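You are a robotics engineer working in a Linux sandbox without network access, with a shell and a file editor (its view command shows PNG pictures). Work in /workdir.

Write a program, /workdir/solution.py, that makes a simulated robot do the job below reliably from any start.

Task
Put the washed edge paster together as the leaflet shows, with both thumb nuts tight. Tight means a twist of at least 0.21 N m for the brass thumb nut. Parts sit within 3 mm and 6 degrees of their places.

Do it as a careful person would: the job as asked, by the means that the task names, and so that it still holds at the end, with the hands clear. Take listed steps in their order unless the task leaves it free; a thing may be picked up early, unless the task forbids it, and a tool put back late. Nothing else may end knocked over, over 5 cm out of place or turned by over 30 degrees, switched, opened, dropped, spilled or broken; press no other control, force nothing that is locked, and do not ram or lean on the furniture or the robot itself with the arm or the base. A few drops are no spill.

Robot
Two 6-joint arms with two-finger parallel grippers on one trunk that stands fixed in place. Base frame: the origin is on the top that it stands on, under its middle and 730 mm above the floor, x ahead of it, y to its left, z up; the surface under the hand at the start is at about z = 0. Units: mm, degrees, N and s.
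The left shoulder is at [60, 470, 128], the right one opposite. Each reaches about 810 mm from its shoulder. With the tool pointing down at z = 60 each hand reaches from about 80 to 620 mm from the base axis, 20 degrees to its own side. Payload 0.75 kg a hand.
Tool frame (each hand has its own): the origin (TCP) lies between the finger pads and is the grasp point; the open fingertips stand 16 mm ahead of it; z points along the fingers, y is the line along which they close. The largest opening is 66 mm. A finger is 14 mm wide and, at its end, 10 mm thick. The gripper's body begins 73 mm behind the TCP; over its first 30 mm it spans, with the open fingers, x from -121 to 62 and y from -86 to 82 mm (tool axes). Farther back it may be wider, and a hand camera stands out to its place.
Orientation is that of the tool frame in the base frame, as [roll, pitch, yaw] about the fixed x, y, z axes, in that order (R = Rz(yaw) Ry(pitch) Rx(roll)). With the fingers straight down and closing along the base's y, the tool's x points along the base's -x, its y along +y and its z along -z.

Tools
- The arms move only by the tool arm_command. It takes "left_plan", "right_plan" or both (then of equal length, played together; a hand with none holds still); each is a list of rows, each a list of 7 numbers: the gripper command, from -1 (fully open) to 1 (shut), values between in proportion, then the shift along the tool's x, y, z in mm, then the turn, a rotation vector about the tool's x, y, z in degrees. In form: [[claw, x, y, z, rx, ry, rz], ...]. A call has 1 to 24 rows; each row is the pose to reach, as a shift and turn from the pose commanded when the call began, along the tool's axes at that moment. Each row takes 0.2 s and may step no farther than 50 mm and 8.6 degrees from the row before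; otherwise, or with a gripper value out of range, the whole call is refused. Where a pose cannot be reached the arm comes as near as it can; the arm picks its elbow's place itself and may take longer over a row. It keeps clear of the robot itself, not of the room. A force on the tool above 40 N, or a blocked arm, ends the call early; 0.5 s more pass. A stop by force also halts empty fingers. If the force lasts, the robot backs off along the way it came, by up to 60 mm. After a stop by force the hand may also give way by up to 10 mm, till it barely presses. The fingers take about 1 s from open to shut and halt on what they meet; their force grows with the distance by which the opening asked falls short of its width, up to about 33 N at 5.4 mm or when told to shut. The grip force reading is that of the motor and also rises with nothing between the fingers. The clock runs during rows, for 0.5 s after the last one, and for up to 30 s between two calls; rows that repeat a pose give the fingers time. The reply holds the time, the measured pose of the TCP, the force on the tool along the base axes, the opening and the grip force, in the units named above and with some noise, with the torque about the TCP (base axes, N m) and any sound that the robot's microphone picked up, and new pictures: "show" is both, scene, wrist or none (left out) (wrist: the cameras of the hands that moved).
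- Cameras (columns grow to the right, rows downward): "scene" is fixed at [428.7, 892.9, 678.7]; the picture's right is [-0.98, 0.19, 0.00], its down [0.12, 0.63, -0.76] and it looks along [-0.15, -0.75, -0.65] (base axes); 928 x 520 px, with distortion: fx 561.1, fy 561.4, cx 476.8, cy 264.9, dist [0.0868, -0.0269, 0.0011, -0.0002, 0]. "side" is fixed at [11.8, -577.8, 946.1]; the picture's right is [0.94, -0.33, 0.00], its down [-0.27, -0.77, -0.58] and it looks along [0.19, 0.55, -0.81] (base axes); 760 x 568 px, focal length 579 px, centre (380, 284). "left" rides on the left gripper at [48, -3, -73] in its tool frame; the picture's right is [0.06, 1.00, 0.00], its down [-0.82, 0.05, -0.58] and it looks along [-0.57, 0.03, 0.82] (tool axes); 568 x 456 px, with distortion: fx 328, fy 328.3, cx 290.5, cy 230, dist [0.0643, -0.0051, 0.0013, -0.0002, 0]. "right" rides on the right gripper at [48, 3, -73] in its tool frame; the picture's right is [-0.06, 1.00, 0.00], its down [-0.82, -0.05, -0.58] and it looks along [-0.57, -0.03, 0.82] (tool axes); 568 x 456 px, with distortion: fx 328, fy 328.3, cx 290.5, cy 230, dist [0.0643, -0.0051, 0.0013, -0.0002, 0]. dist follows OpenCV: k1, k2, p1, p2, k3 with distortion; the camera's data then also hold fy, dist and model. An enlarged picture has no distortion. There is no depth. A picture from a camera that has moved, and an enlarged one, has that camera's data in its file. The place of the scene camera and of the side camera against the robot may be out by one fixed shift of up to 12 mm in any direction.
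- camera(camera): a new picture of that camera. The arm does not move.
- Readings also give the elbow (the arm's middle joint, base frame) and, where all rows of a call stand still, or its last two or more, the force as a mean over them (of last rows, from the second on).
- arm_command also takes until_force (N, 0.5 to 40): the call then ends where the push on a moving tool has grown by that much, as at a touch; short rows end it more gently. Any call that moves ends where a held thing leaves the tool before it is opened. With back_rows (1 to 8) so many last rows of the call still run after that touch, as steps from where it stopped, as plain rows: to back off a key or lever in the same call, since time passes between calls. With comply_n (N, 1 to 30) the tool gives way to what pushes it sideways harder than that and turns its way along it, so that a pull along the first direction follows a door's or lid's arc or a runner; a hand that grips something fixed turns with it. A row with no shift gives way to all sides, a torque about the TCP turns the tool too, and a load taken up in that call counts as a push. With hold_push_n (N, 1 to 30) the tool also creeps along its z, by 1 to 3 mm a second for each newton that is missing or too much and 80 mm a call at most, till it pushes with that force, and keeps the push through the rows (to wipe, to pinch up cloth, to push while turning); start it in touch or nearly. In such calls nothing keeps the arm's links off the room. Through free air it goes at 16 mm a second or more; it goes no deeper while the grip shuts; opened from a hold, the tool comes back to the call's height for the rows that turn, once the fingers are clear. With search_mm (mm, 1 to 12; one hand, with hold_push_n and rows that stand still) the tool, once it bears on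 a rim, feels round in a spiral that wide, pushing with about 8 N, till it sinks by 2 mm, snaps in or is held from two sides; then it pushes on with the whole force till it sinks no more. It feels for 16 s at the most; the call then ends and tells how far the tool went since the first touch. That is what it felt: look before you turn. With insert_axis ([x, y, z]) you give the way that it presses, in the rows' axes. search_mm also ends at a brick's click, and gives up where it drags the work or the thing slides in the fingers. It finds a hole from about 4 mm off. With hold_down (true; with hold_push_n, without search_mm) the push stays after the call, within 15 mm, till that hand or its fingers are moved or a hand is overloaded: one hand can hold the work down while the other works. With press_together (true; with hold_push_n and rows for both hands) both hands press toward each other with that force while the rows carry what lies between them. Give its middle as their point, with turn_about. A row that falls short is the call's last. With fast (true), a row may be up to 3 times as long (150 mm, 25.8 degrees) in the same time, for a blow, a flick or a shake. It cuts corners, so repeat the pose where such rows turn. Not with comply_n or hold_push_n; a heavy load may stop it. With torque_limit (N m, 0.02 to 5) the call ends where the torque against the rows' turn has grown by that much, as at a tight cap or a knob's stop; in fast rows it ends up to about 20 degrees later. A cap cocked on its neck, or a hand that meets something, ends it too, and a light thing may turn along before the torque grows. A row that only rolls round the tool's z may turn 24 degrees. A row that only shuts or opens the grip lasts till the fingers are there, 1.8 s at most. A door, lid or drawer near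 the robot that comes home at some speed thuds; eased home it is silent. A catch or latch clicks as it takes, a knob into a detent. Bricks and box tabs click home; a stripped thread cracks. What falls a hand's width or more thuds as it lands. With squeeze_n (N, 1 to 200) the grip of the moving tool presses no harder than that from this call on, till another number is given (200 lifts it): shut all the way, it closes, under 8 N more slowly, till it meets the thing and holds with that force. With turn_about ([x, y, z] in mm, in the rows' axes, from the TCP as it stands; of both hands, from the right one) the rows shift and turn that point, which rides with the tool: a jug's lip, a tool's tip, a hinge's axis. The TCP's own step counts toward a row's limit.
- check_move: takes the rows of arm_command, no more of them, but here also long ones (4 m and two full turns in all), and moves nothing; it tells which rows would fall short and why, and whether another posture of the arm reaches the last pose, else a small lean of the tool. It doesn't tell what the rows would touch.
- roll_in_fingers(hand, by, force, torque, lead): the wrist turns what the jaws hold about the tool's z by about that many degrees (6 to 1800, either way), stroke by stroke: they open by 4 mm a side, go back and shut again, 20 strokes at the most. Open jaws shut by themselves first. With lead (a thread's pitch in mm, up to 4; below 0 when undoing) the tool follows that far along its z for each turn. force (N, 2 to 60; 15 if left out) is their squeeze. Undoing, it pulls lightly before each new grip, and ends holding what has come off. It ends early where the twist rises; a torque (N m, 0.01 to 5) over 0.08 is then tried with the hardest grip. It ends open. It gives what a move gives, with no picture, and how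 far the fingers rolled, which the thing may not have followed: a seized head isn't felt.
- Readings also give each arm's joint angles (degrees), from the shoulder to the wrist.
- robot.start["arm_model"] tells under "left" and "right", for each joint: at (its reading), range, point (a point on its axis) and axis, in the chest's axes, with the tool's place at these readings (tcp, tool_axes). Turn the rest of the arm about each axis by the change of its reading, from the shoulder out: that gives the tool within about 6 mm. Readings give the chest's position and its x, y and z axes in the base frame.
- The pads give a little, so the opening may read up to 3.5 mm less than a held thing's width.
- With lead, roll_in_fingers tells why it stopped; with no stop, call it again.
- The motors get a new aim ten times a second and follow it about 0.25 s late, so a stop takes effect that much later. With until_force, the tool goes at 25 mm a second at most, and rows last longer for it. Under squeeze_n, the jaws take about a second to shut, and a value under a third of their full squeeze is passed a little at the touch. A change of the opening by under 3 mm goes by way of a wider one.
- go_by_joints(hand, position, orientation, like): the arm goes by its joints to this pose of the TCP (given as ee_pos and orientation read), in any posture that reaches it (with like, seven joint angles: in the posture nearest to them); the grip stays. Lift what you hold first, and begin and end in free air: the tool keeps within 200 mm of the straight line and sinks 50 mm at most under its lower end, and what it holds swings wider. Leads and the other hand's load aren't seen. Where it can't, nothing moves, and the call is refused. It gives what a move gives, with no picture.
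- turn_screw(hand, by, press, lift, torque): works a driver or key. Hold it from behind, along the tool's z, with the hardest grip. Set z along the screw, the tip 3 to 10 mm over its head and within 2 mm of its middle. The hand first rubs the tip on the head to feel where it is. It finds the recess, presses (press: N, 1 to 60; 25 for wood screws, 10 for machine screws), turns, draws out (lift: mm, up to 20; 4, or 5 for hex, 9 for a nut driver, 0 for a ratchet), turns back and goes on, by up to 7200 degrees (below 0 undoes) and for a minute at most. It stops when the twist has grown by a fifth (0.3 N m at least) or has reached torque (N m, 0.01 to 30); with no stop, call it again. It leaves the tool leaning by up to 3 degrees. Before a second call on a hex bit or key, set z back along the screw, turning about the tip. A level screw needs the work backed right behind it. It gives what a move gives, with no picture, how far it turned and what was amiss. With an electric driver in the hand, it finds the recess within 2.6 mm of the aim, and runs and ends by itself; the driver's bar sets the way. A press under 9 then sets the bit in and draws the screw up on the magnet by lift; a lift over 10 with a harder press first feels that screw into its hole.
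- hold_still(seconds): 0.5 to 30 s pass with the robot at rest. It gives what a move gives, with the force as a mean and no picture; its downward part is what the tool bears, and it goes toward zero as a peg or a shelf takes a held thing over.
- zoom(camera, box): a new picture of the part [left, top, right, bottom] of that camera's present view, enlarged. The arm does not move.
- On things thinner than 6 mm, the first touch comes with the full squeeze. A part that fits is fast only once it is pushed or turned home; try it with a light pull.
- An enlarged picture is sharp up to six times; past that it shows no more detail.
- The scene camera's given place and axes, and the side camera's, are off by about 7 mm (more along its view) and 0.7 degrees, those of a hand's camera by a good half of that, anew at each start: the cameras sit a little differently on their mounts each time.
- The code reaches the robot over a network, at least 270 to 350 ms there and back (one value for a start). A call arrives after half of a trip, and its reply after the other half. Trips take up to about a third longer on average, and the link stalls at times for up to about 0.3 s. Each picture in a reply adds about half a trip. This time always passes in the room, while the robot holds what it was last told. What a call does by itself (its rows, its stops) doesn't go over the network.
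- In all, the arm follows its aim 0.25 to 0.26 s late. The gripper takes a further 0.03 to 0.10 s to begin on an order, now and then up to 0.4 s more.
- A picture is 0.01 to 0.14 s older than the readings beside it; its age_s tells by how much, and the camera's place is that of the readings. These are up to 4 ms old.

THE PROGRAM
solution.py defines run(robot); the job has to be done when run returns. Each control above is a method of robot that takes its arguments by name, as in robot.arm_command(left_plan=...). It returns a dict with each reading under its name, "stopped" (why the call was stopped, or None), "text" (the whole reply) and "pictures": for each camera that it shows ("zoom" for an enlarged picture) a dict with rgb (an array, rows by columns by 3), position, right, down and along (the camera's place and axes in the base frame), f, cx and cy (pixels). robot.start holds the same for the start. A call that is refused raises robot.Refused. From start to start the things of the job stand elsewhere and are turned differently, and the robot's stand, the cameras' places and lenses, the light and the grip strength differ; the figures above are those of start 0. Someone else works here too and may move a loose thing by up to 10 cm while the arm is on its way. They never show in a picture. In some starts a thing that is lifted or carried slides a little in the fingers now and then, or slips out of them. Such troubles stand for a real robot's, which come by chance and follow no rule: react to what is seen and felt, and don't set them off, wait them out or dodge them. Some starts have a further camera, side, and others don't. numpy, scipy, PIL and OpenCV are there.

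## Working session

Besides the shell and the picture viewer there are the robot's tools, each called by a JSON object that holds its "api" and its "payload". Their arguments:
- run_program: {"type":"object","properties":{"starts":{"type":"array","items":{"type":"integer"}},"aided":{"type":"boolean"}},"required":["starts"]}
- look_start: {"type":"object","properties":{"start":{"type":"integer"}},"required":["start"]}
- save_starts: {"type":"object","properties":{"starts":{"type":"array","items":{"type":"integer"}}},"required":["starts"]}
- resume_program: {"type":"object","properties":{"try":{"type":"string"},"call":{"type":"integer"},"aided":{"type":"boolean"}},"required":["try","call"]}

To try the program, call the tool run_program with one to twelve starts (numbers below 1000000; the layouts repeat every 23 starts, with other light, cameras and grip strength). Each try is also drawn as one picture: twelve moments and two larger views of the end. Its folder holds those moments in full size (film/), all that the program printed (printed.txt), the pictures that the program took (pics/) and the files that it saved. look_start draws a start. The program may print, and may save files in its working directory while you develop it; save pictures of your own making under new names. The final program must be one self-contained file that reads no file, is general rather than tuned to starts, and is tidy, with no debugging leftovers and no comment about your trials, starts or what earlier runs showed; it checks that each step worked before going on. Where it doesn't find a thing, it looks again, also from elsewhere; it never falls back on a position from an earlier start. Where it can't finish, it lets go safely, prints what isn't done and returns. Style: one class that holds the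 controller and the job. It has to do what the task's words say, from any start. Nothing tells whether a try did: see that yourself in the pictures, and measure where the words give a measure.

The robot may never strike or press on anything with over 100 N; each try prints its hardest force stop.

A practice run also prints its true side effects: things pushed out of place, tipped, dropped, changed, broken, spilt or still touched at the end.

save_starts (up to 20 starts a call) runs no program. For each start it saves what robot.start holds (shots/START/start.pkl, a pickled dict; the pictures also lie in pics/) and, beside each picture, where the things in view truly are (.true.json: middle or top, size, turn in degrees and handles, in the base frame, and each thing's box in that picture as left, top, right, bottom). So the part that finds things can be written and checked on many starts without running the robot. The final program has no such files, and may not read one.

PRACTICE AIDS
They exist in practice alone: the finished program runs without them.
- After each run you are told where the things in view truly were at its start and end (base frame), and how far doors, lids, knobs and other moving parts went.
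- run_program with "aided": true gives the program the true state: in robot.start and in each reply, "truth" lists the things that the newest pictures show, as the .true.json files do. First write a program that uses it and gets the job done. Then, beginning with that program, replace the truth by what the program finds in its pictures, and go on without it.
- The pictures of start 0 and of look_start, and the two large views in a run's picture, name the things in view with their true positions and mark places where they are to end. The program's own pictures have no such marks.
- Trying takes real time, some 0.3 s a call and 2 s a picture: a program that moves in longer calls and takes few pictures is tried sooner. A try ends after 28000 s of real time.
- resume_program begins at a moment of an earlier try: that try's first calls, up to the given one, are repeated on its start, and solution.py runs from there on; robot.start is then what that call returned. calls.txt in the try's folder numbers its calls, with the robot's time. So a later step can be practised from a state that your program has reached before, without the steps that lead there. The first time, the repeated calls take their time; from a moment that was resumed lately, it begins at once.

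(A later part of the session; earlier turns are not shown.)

View /workdir/v/a.jpg

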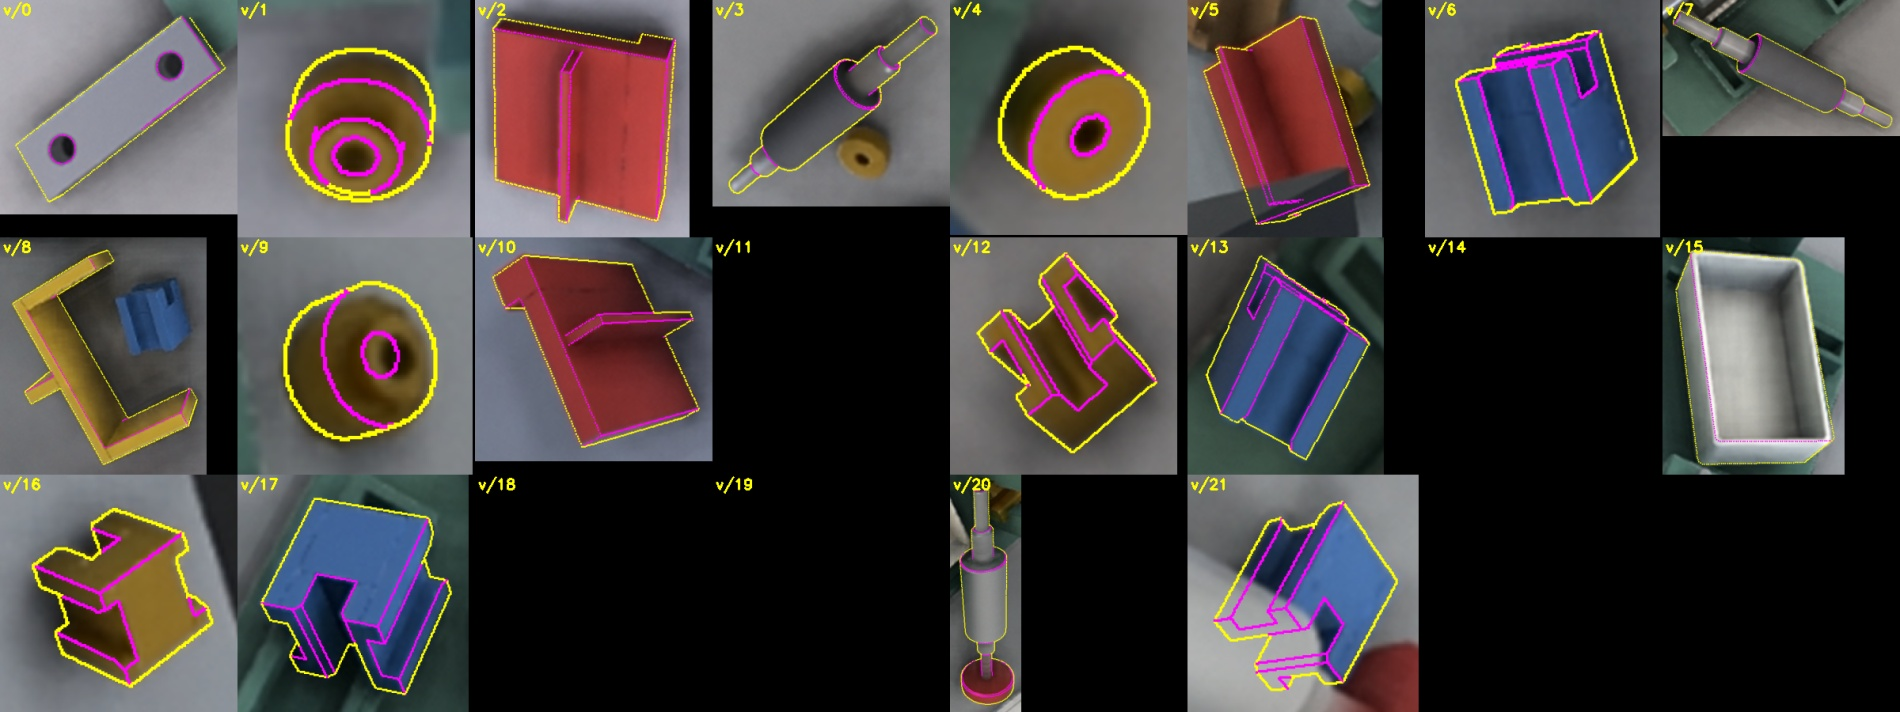

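```bash
cd /workdir; ls; wc src/*; cat src/a_geom.py src/b_view.py
```

```text
__pycache__
cases.py
cm_sets.pkl
dev.py
dims.py
e1.py
e2.py
e3.py
e4.py
ed.py
ex.py
fv.py
harness.py
lay.py
lay.txt
lg.sh
lock
mem.txt
mont.py
o1.txt
o2.txt
old
p1.py
p2.py
p3.py
p4.py
pics
pk.py
runs
shots
slides.py
solution.py
src
start0
stub.py
sv.py
t1.py
t10.py
t11.py
t12.py
t13.py
t14.py
t15.py
t16.py
t17.py
t18.py
t19.py
t2.py
t20.py
t21.py
t22.py
t23.py
t24.py
t25.py
t3.py
t30.py
t31.py
t32.py
t33.py
t34.py
t35.py
t36.py
t37.py
t38.py
t39.py
t4.py
t40.py
t41.py
t42.py
t43.py
t44.py
t45.py
t46.py
t47.py
t48.py
t5.py
t6.py
t7.py
t8.py
t9.py
v
   182    829   7297 src/a_geom.py
   263   1839  14262 src/b_view.py
   246   1949  13646 src/c_models.py
   170   1074   8368 src/d_arm.py
   392   2398  18942 src/e_plan.py
   280   1931  15668 src/f_find.py
   897   4931  46757 src/g_job.py
  2430  14951 124940 total
import functools
import itertools
from types import SimpleNamespace as Record

import cv2
import numpy as np
from scipy.ndimage import gaussian_filter1d, label, maximum_filter1d
from scipy.spatial import ConvexHull
from scipy.spatial.transform import Rotation

X, Y, Z = np.eye(3)
DOWN = np.diag([-1.0, 1.0, -1.0, 1.0])


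# ---------------------------------------------------------------- poses (4 x 4, mm, degrees)

def shift(x=0.0, y=0.0, z=0.0):
    pose = np.eye(4)
    pose[:3, 3] = x, y, z
    return pose


def turn(axis, degrees):
    pose = np.eye(4)
    pose[:3, :3] = cv2.Rodrigues(np.radians(degrees) * np.asarray(axis, float))[0]
    return pose


def turned_about(point, axis, degrees):
    return shift(*point) @ turn(axis, degrees) @ shift(*-point)


def inv(pose):
    out = np.eye(4)
    out[:3, :3] = pose[:3, :3].T
    out[:3, 3] = -pose[:3, :3].T @ pose[:3, 3]
    return out


def carry(pose, points):
    return points @ pose[:3, :3].T + pose[:3, 3]


def from_step(step):
    """The pose that shifts by step[:3] and turns by the rotation vector step[3:]."""
    pose = turn(step[3:], 1.0)
    pose[:3, 3] = step[:3]
    return pose


def to_step(pose):
    return np.r_[pose[:3, 3], np.degrees(Rotation.from_matrix(pose[:3, :3]).as_rotvec())]


def unit(vectors):
    return vectors / (np.linalg.norm(vectors, axis=-1, keepdims=True) + 1e-12)


def yaw_of(pose):
    return np.degrees(np.arctan2(pose[1, 0], pose[0, 0]))


def flattened(pose):
    """The nearest pose that stands upright on the table."""
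    return shift(*pose[:2, 3]) @ turn(Z, yaw_of(pose))


def wrap(degrees):
    return (degrees + 180.0) % 360.0 - 180.0


# ---------------------------------------------------------------- shapes: unions of convex solids

def solid(corners, colour=None, rounding=0.0):
    """A convex solid. One without a colour is only kept clear of, and never looked for in a picture."""
    return Record(corners=np.array(corners, float), colour=colour, rounding=rounding)


def block(xs, ys, zs, colour=None, rounding=0.0):
    return solid(list(itertools.product(xs, ys, zs)), colour, rounding)


def circle(radius, sides):
    angles = np.arange(sides) * 2 * np.pi / sides
    return radius * np.c_[np.cos(angles), np.sin(angles)]


def peg(x, y, profile, colour=None, sides=16):
    """An upright round solid; profile lists (z, radius)."""
    return solid([(x + a, y + b, z) for z, r in profile for a, b in circle(r, sides)], colour)


def drum(profile, colour, sides=24):
    """A round solid about the x axis; profile lists (x, radius)."""
    return solid([(x, a, b) for x, r in profile for a, b in circle(r, sides)], colour)


def faces_and_edges(corners):
    hull = ConvexHull(corners)
    _, first, face_of = np.unique(hull.equations.round(5) + 0.0, axis=0, return_index=True, return_inverse=True)
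    planes, face_of, edges = hull.equations[first], face_of.ravel(), []
    for i, triangle in enumerate(hull.simplices):
        for k, j in enumerate(hull.neighbors[i]):
            if j > i and planes[face_of[i], :3] @ planes[face_of[j], :3] < 0.99999:
                a, b = np.delete(triangle, k)
                edges.append((corners[a], corners[b], planes[face_of[i], :3], planes[face_of[j], :3]))
    return planes, edges


def depth_inside(shape, points):
    """How deep each point lies in the shape (below 0: about how far outside)."""
    height = shape.planes[:, :3] @ points.T + shape.planes[:, 3:]
    return -np.min([face.max(axis=0) for face in np.split(height, shape.first_plane[1:])], axis=0)


def make_shape(solids, rims=(), spacing=1.0, coarse=5.0):
    """Planes for ray and clearance tests, and points along the edges that a camera can see.

    rims are further outlines on its top or bottom, such as holes, as (corner points, colour)."""
    planes, rows, colours, wire = [], [], [], []

    def add_edge(a, b, normal_a, normal_b, rounding, colour):
        count = max(1, round(np.linalg.norm(b - a) / spacing))
        for share in (np.arange(count) + 0.5) / count:
            rows.append(np.r_[a + share * (b - a), unit(b - a), normal_a, normal_b, rounding])
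            colours.append(colour)

    for part in solids:
        faces, edges = faces_and_edges(part.corners)
        planes.append(faces)
        for edge in edges:
            wire.append(np.linspace(edge[0], edge[1], int(np.linalg.norm(edge[1] - edge[0]) / coarse) + 2))
            if part.colour:
                add_edge(*edge, part.rounding, part.colour)
    for outline, colour in rims:
        facing = Z if outline[0, 2] > 0 else -Z
        for a, b in zip(outline, np.roll(outline, -1, axis=0)):
            add_edge(a, b, facing, facing, -1.0, colour)
    corners = np.vstack([part.corners for part in solids])
    shape = Record(solids=solids, planes=np.vstack(planes), low=corners.min(axis=0), high=corners.max(axis=0),
                   first_plane=np.cumsum([0] + [len(p) for p in planes[:-1]]), corners=corners)
    wire = np.vstack(wire)
    shape.wire = wire[np.unique((wire / 2).round(), axis=0, return_index=True)[1]]
    shape.middle = (shape.low + shape.high) / 2
    shape.radius = np.linalg.norm(corners - shape.middle, axis=1).max()
    if rows:
        rows = np.array(rows)
        points, normal_a, normal_b, rim = rows[:, :3], rows[:, 6:9], rows[:, 9:12], rows[:, 12] < 0
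        overlap = (normal_a * normal_b).sum(axis=1, keepdims=True)
        covered = sum(depth_inside(shape, points + 0.15 * face + 0.3 * unit(overlap * face - other)) > 0
                      for face, other in ((normal_a, normal_b), (normal_b, normal_a)))
        keep = np.flatnonzero(rim | (covered == 0))
        keep = np.random.default_rng(0).permutation(keep)
        shape.edge = Record(point=points[keep], along=rows[keep, 3:6], normal_a=normal_a[keep],
                            normal_b=normal_b[keep], rounding=np.maximum(rows[keep, 12], 0), rim=rim[keep],
                            colour=np.array(colours)[keep])
    return shape


def gap_between(shape_a, pose_a, shape_b, pose_b, far=30.0):
    """About how far apart two shapes are; below 0 where they overlap, and at most far."""
    if np.linalg.norm(carry(pose_a, shape_a.middle) - carry(pose_b, shape_b.middle)) > (
            shape_a.radius + shape_b.radius + far):
        return far
    gap, between = far, inv(pose_b) @ pose_a
    for shape, points in ((shape_b, carry(between, shape_a.wire)), (shape_a, carry(inv(between), shape_b.wire))):
        points = points[((points > shape.low - gap) & (points < shape.high + gap)).all(axis=1)]
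        if len(points):
            gap = min(gap, -depth_inside(shape, points).max())
    return gap


def hidden_by(shape, eye, points, margin=0.0):
    """Whether the shape, grown by margin, lies between the eye and each point (all in the shape's axes)."""
    normals = shape.planes[:, :3].astype(np.float32)
    start = normals @ eye.astype(np.float32) + (shape.planes[:, 3] - margin).astype(np.float32)
    slope = (points - eye).astype(np.float32) @ normals.T
    slope[np.abs(slope) < 1e-6] = 1e-6
    cross = -start / slope
    enter = np.maximum.reduceat(np.where(slope < 0, cross, 0.0), shape.first_plane, axis=1)
    leave = np.minimum.reduceat(np.where(slope > 0, cross, 1.0), shape.first_plane, axis=1)
    return (enter < leave).any(axis=1)


# ---------------------------------------------------------------- pictures

def camera_pose(picture):
    pose = np.eye(4)
    u, _, vt = np.linalg.svd(np.c_[picture["right"], picture["down"], picture["along"]])
    pose[:3, :3], pose[:3, 3] = u @ vt, picture["position"]
    return pose


def make_view(picture, white=None):
    """A picture with its lens, as log brightness and two colour shares, white balanced on the grey table."""
    rgb = np.asarray(picture["rgb"], np.float32) + 6.0
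    if white is None:
        sample = rgb[::4, ::4].reshape(-1, 3)
        sample = sample[(sample.min(axis=1) > 65) & (sample.max(axis=1) < 1.35 * sample.min(axis=1))]
        white = np.median(sample / sample.mean(axis=1, keepdims=True), axis=0) if len(sample) > 50 else np.ones(3)
    rgb = cv2.GaussianBlur(rgb / np.float32(white), (0, 0), 0.7)
    red, green, blue = cv2.split(rgb)
    total = red + green + blue
    tone = cv2.merge([np.log(total / 3), 2.12 * (red - green) / total, 1.22 * (red + green - 2 * blue) / total])
    return Record(rgb=picture["rgb"], tone=tone, white=white, pose=camera_pose(picture), size=rgb.shape[1::-1],
                  focal=np.array([picture["f"], picture.get("fy", picture["f"])]), masks={},
                  centre=np.array([picture["cx"], picture["cy"]]) - 0.5,
                  dist=np.array(picture.get("dist", np.zeros(5)), float))


def project(view, points):
    """Pixels of points given in the camera's axes."""
    depth = np.maximum(points[..., 2], 1.0)
    x, y = points[..., 0] / depth, points[..., 1] / depth
    k1, k2, p1, p2, fx, fy, cx, cy = np.r_[view.dist[:4], view.focal, view.centre].tolist()
    square = np.minimum(x * x + y * y, 2.0)
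    gain = 1 + square * (k1 + k2 * square) + 2 * p1 * y + 2 * p2 * x
    return np.stack([(x * gain + p2 * square) * fx + cx, (y * gain + p1 * square) * fy + cy], axis=-1)


def in_picture(view, pixels, border=2):
    columns, rows = pixels[..., 0], pixels[..., 1]
    return (np.minimum(columns, rows) >= border) & (columns < view.size[0] - border) & (rows < view.size[1] - border)


HUES = {"green": (188, 22, 0.14), "blue": (246, 14, 0.28), "red": (33, 9, 0.28), "gold": (73, 8, 0.42),
        "wood": (57, 6, 0.28)}
GREYS = ("steel", "white", "black")


def colour_mask(view, colour):
    """How well, from 0 to 1, each pixel has the colour. Paper is what outshines the table."""
    if colour not in view.masks:
        view.masks = dict(list(view.masks.items())[-1:])
        a, b = view.tone[..., 1], view.tone[..., 2]
        strength = np.hypot(a, b)
        if colour in HUES:
            hue, width, least = HUES[colour]
            off = np.abs(wrap(np.degrees(np.arctan2(b, a)) - hue))
            mask = np.clip(2.0 - off / width, 0, 1) * np.clip(2 * strength / least - 1, 0, 1)
        else:
            mask = np.clip(2.5 - strength / 0.1, 0, 1)
        if colour == "paper":
            light = view.tone[..., 0]
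            mask *= np.clip((light - np.percentile(light[light > light.mean() - 0.2], 30)) / 0.2 - 0.6, 0, 1)
        view.masks[colour] = mask.astype(np.float32)
    return view.masks[colour]


def sample(image, pixels):
    pixels = pixels.astype(np.float32)
    return cv2.remap(image, pixels[..., 0], pixels[..., 1], cv2.INTER_LINEAR, borderMode=cv2.BORDER_REPLICATE)


def outline_mask(view, shape, pose):
    """The pixels that the shape covers when it has this pose in the camera's axes."""
    mask = np.zeros(view.size[::-1], np.uint8)
    for part in shape.solids:
        corners = carry(pose, part.corners)
        ahead, behind = corners[corners[:, 2] > 10], corners[corners[:, 2] <= 10, None]
        if len(ahead):
            cuts = behind + (ahead - behind) * (10 - behind[..., 2:]) / (ahead[:, 2:] - behind[..., 2:])
            pixels = project(view, np.vstack([ahead, cuts.reshape(-1, 3)]))
            cv2.fillConvexPoly(mask, cv2.convexHull((pixels * 8).round().astype(np.int32)), 1, shift=3)
    return mask


def visible_edges(view, shape, pose, screens=(), most=500, whole=False):
    """The edge points of a shape that this view shows (whole: also beyond its border). Poses are in its axes.

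    screens lists (shape, pose, margin) of other things that may stand in the way."""
    edge, eye = shape.edge, inv(pose)[:3, 3]
    sight = unit(edge.point - eye)
    face_a, face_b = -(edge.normal_a * sight).sum(axis=1), -(edge.normal_b * sight).sum(axis=1)
    contour = face_a * face_b < 0
    sharp = (edge.normal_a * edge.normal_b).sum(axis=1) < 0.8
    crease = (np.minimum(face_a, face_b) > 0.08) & (sharp | edge.rim) & (edge.colour != "black")
    side = np.cross(sight, edge.along)
    index = np.flatnonzero((contour | crease) & (np.linalg.norm(side, axis=1) > 0.25))
    if not whole:
        index = index[in_picture(view, project(view, carry(pose, edge.point[index])), 3)]
    index = index[:3 * most]
    middle = unit(edge.normal_a[index] + edge.normal_b[index])
    side = unit(side[index])
    side *= np.where((side * middle).sum(axis=1) < 0, -1, 1)[:, None]
    clear = ~hidden_by(shape, eye, edge.point[index] + 0.2 * middle - 0.3 * sight[index])
    points = edge.point[index] + edge.rounding[index, None] * (
        np.where(contour[index, None], side, middle) - np.sqrt(2) * middle)
    seen = carry(pose, points)
    clear &= seen[:, 2] > 20
    for other, other_pose, margin in screens:
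        back = inv(other_pose)
        clear[clear] = ~hidden_by(other, back[:3, 3], carry(back, seen[clear]), margin)
    keep = np.flatnonzero(clear)[:most]
    index, points, seen, side = index[keep], points[keep], seen[keep], side[keep]
    pixels = project(view, seen)
    tangent = unit(project(view, seen + 0.1 * edge.along[index] @ pose[:3, :3].T) - pixels)
    normal = np.c_[tangent[:, 1], -tangent[:, 0]]
    outward = project(view, seen + 0.1 * side @ pose[:3, :3].T) - pixels
    normal *= np.where((normal * outward).sum(axis=1) < 0, -1, 1)[:, None]
    outer = contour[index] & ~hidden_by(shape, eye, eye + 1.6 * (edge.point[index] + 1.5 * side - eye))
    return Record(index=index, point=points, pixel=pixels, normal=normal, contour=contour[index], outer=outer,
                  colour=edge.colour[index])


def slopes_of(view):
    weighted = cv2.multiply(view.tone, (1.0, 1.3, 1.3, 0.0))
    return [cv2.Scharr(weighted, -1, *order, scale=1 / 32) for order in ((1, 0), (0, 1))]


def edge_strength(view, edges, reach):
    """For each edge point, how much the picture looks like that edge at -reach .. reach pixels across it.

    Gives the slope of the plain brightness, which peaks right on an edge, and how good an edge would be there."""
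    normal = edges.normal[:, None, :]
    tangent = normal[..., ::-1] * (1, -1)
    line = edges.pixel[:, None, :] + np.arange(-reach, reach + 1)[None, :, None] * normal
    slope_x, slope_y = (sum(sample(s, line + k * tangent) for k in (-2, -1, 0, 1, 2)) / 5 for s in slopes_of(view))
    across = np.linalg.norm(slope_x * normal[..., :1] + slope_y * normal[..., 1:], axis=2)
    along = np.linalg.norm(slope_x * tangent[..., :1] + slope_y * tangent[..., 1:], axis=2)
    weight = np.clip(1.5 - 2.5 * along / (across + 1e-4), 0, 1) * in_picture(view, line)
    for colour in set(edges.colour):
        rows = edges.colour == colour
        mask = colour_mask(view, colour)
        inner, beyond = (sample(mask, line[rows] + k * normal[rows]) for k in (-2.5, 2.5))
        if colour in HUES:
            weight[rows] *= np.where(edges.outer[rows, None], inner * (1 - 0.85 * beyond), inner * beyond)
        else:
            weight[rows] *= 0.15 + 0.85 * inner
    return across * np.exp(sample(view.tone, line)[..., 0]), weight * across ** 2 / (across ** 2 + 0.02 ** 2)


def find_peaks(slope, merit, count=6):
    """The strongest few edges on each search line: where they are (pixels) and how good (0 to 1)."""
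    before, here, after = slope[:, :-2], slope[:, 1:-1], slope[:, 2:]
    good = np.where((here > before) & (here >= after), merit[:, 1:-1], 0)
    place = np.arange(here.shape[1]) - here.shape[1] // 2 + 0.5 * (after - before) / np.maximum(
        2 * here - before - after, 1e-6) * (good > 0)
    best = np.argsort(-good, axis=1)[:, :count]
    return np.take_along_axis(place, best, 1), np.take_along_axis(good, best, 1)


def edge_jacobian(view, edges, pose):
    """Pixels that each edge point moves across its edge for a step of the shape in its own axes."""
    seen = carry(pose, edges.point)
    scale = edges.normal * view.focal / seen[:, 2:]
    pull = np.c_[scale, -(scale * seen[:, :2]).sum(axis=1) / seen[:, 2]] @ pose[:3, :3]
    return np.c_[pull, np.radians(np.cross(edges.point, pull))]


def settle(jacobian, place, good, starts, offset, widths, worth):
    """From each start, climb to the nearest step that lays the edges on peaks. Steps are in units of the prior."""
    steps = starts
    for width in widths:
        miss = place[None] - (steps @ jacobian.T).astype(np.float32)[..., None]
        like = good[None] * np.exp(-0.5 * (miss / width) ** 2)
        total = like.sum(axis=2) + 0.15
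        share = like.sum(axis=2) / total * worth / width ** 2
        pull = (like * miss).sum(axis=2) / total * worth / width ** 2
        stiffness = np.einsum("sn,ni,nj->sij", share, jacobian, jacobian, optimize=True) + np.eye(len(offset))
        steps = steps + np.linalg.solve(stiffness, (pull @ jacobian - steps - offset)[..., None])[..., 0]
    score = worth * np.log(total / 0.15).sum(axis=1) - 0.5 * ((steps + offset) ** 2).sum(axis=1)
    return steps, score, stiffness, like.max(axis=2)


def best_starts(jacobian, place, good, offset, reach, rng, keep=10):
    """Search the whole prior, from coarse to fine, for the steps that lay most edges on peaks."""
    table = np.zeros((len(place), 2 * reach + 1), np.float32)
    np.maximum.at(table, (np.arange(len(place))[:, None], np.clip(place.round().astype(int) + reach, 0, 2 * reach)),
                  good)
    rows, size = np.arange(len(place)) * table.shape[1], len(offset)
    moves, directions = np.linalg.eigh(jacobian.T @ jacobian / len(place))
    moves = np.sqrt(np.maximum(moves, 1e-9))
    steps = np.vstack([np.zeros(size), 1.2 * rng.normal(size=(2500, size)) - offset])
    width = max(moves.max() / 5, 1.0)
    while True:
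        field = gaussian_filter1d(maximum_filter1d(table, int(width) * 2 + 1, axis=1), 0.6 * width, axis=1)
        columns = np.clip((steps @ jacobian.T).round().astype(int) + reach, 0, 2 * reach)
        score = field.ravel()[rows + columns].mean(axis=1) - 0.003 * ((steps + offset) ** 2).sum(axis=1)
        steps = steps[np.argsort(-score)[:60]]
        if width <= 1.0:
            break
        width = max(width / 1.7, 1.0)
        spread = np.minimum(1.3 * width / moves, 0.6)
        steps = np.vstack([steps, np.repeat(steps, 25, axis=0) + rng.normal(size=(1500, size)) * spread @ directions.T])
    chosen = [steps[0]]
    for step in steps[1:]:
        if len(chosen) < keep and min(np.linalg.norm((step - other) @ directions * moves) for other in chosen) > 1.0:
            chosen.append(step)
    return np.array(chosen)


def fit_shape(views, shape, guess, spread, search=True, most=400):
    """Lay a shape's edges on the pictures.

    views lists (view, the camera's pose, screens) in the axes of guess. spread (6 x k) is the square root of
    the guess's covariance, as steps in the shape's own axes. Gives the pose, its covariance and the share of
    the edges that were found: of all, of the outline, and of the rims of holes."""
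    rng = np.random.default_rng(1)
    offset, pose = np.zeros(spread.shape[1]), guess
    fit = Record(pose=guess, support=0.0, outer_support=0.0, rim_support=0.0, count=0, covariance=spread @ spread.T)
    for stage in ("wide", "near", "fine") if search else ("near", "fine"):
        seen = []
        for view, camera, screens in views:
            back = inv(camera)
            edges = visible_edges(view, shape, back @ pose, [(s, back @ p, m) for s, p, m in screens], most)
            if len(edges.index) >= 8:
                seen.append((view, edges, edge_jacobian(view, edges, back @ pose) @ spread))
        if not seen:
            return fit
        jacobian = np.vstack([item[2] for item in seen])
        doubt = np.percentile(np.linalg.norm(jacobian, axis=1), 90)
        reach = int(np.clip({"wide": 3 * doubt + 4, "near": min(doubt + 4, 9), "fine": 4}[stage], 4, 110))
        peaks = [find_peaks(*edge_strength(view, edges, reach + 1), count=min(reach // 2 + 1, 12))
                 for view, edges, _ in seen]
        place, good = (np.vstack(column).astype(np.float32) for column in zip(*peaks))
        worth = min(1.0, 60.0 / len(place))
        if stage == "fine":
            starts, widths = np.zeros((1, len(offset))), (1.2, 1.0, 0.8, 0.8, 0.8, 0.8)
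        else:
            narrow = 1.0 if stage == "wide" else min(1.0, 3.0 / doubt)
            starts = narrow * best_starts(jacobian * narrow, place, good, offset * narrow, reach, rng)
            widths = (2.0, 1.5, 1.2, 1.0, 1.0)
        steps, score, stiffness, found = settle(jacobian, place, good, starts, offset, widths, worth)
        best = np.argmax(score)
        offset, pose = offset + steps[best], pose @ from_step(spread @ steps[best])
    outer = np.concatenate([edges.outer for _, edges, _ in seen])
    found = np.minimum(found[best] / 0.4, 1.0)
    rim = np.concatenate([shape.edge.rim[edges.index] for _, edges, _ in seen])
    return Record(pose=pose, support=found.mean(), outer_support=found[outer].mean() if outer.any() else 0.0,
                  rim_support=(found[rim].sum() + 6) / (rim.sum() + 10), count=len(found),
                  covariance=spread @ np.linalg.inv(stiffness[best]) @ spread.T)


def spread_of(millimetres, degrees, axes=np.eye(4)):
    """A spread (6 x 6) for shifts along and turns about the given axes, which are a pose in the shape's own."""
    spread = np.zeros((6, 6))
    spread[:3, :3] = spread[3:, 3:] = axes[:3, :3]
    spread[:3, 3:] = np.radians(np.cross(axes[:3, 3], axes[:3, :3].T).T)
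    return spread * np.r_[np.broadcast_to(millimetres, 3), np.broadcast_to(degrees, 3)]


def root_of(covariance):
    sizes, directions = np.linalg.eigh(covariance)
    return directions * np.sqrt(np.maximum(sizes, 1e-9))
```

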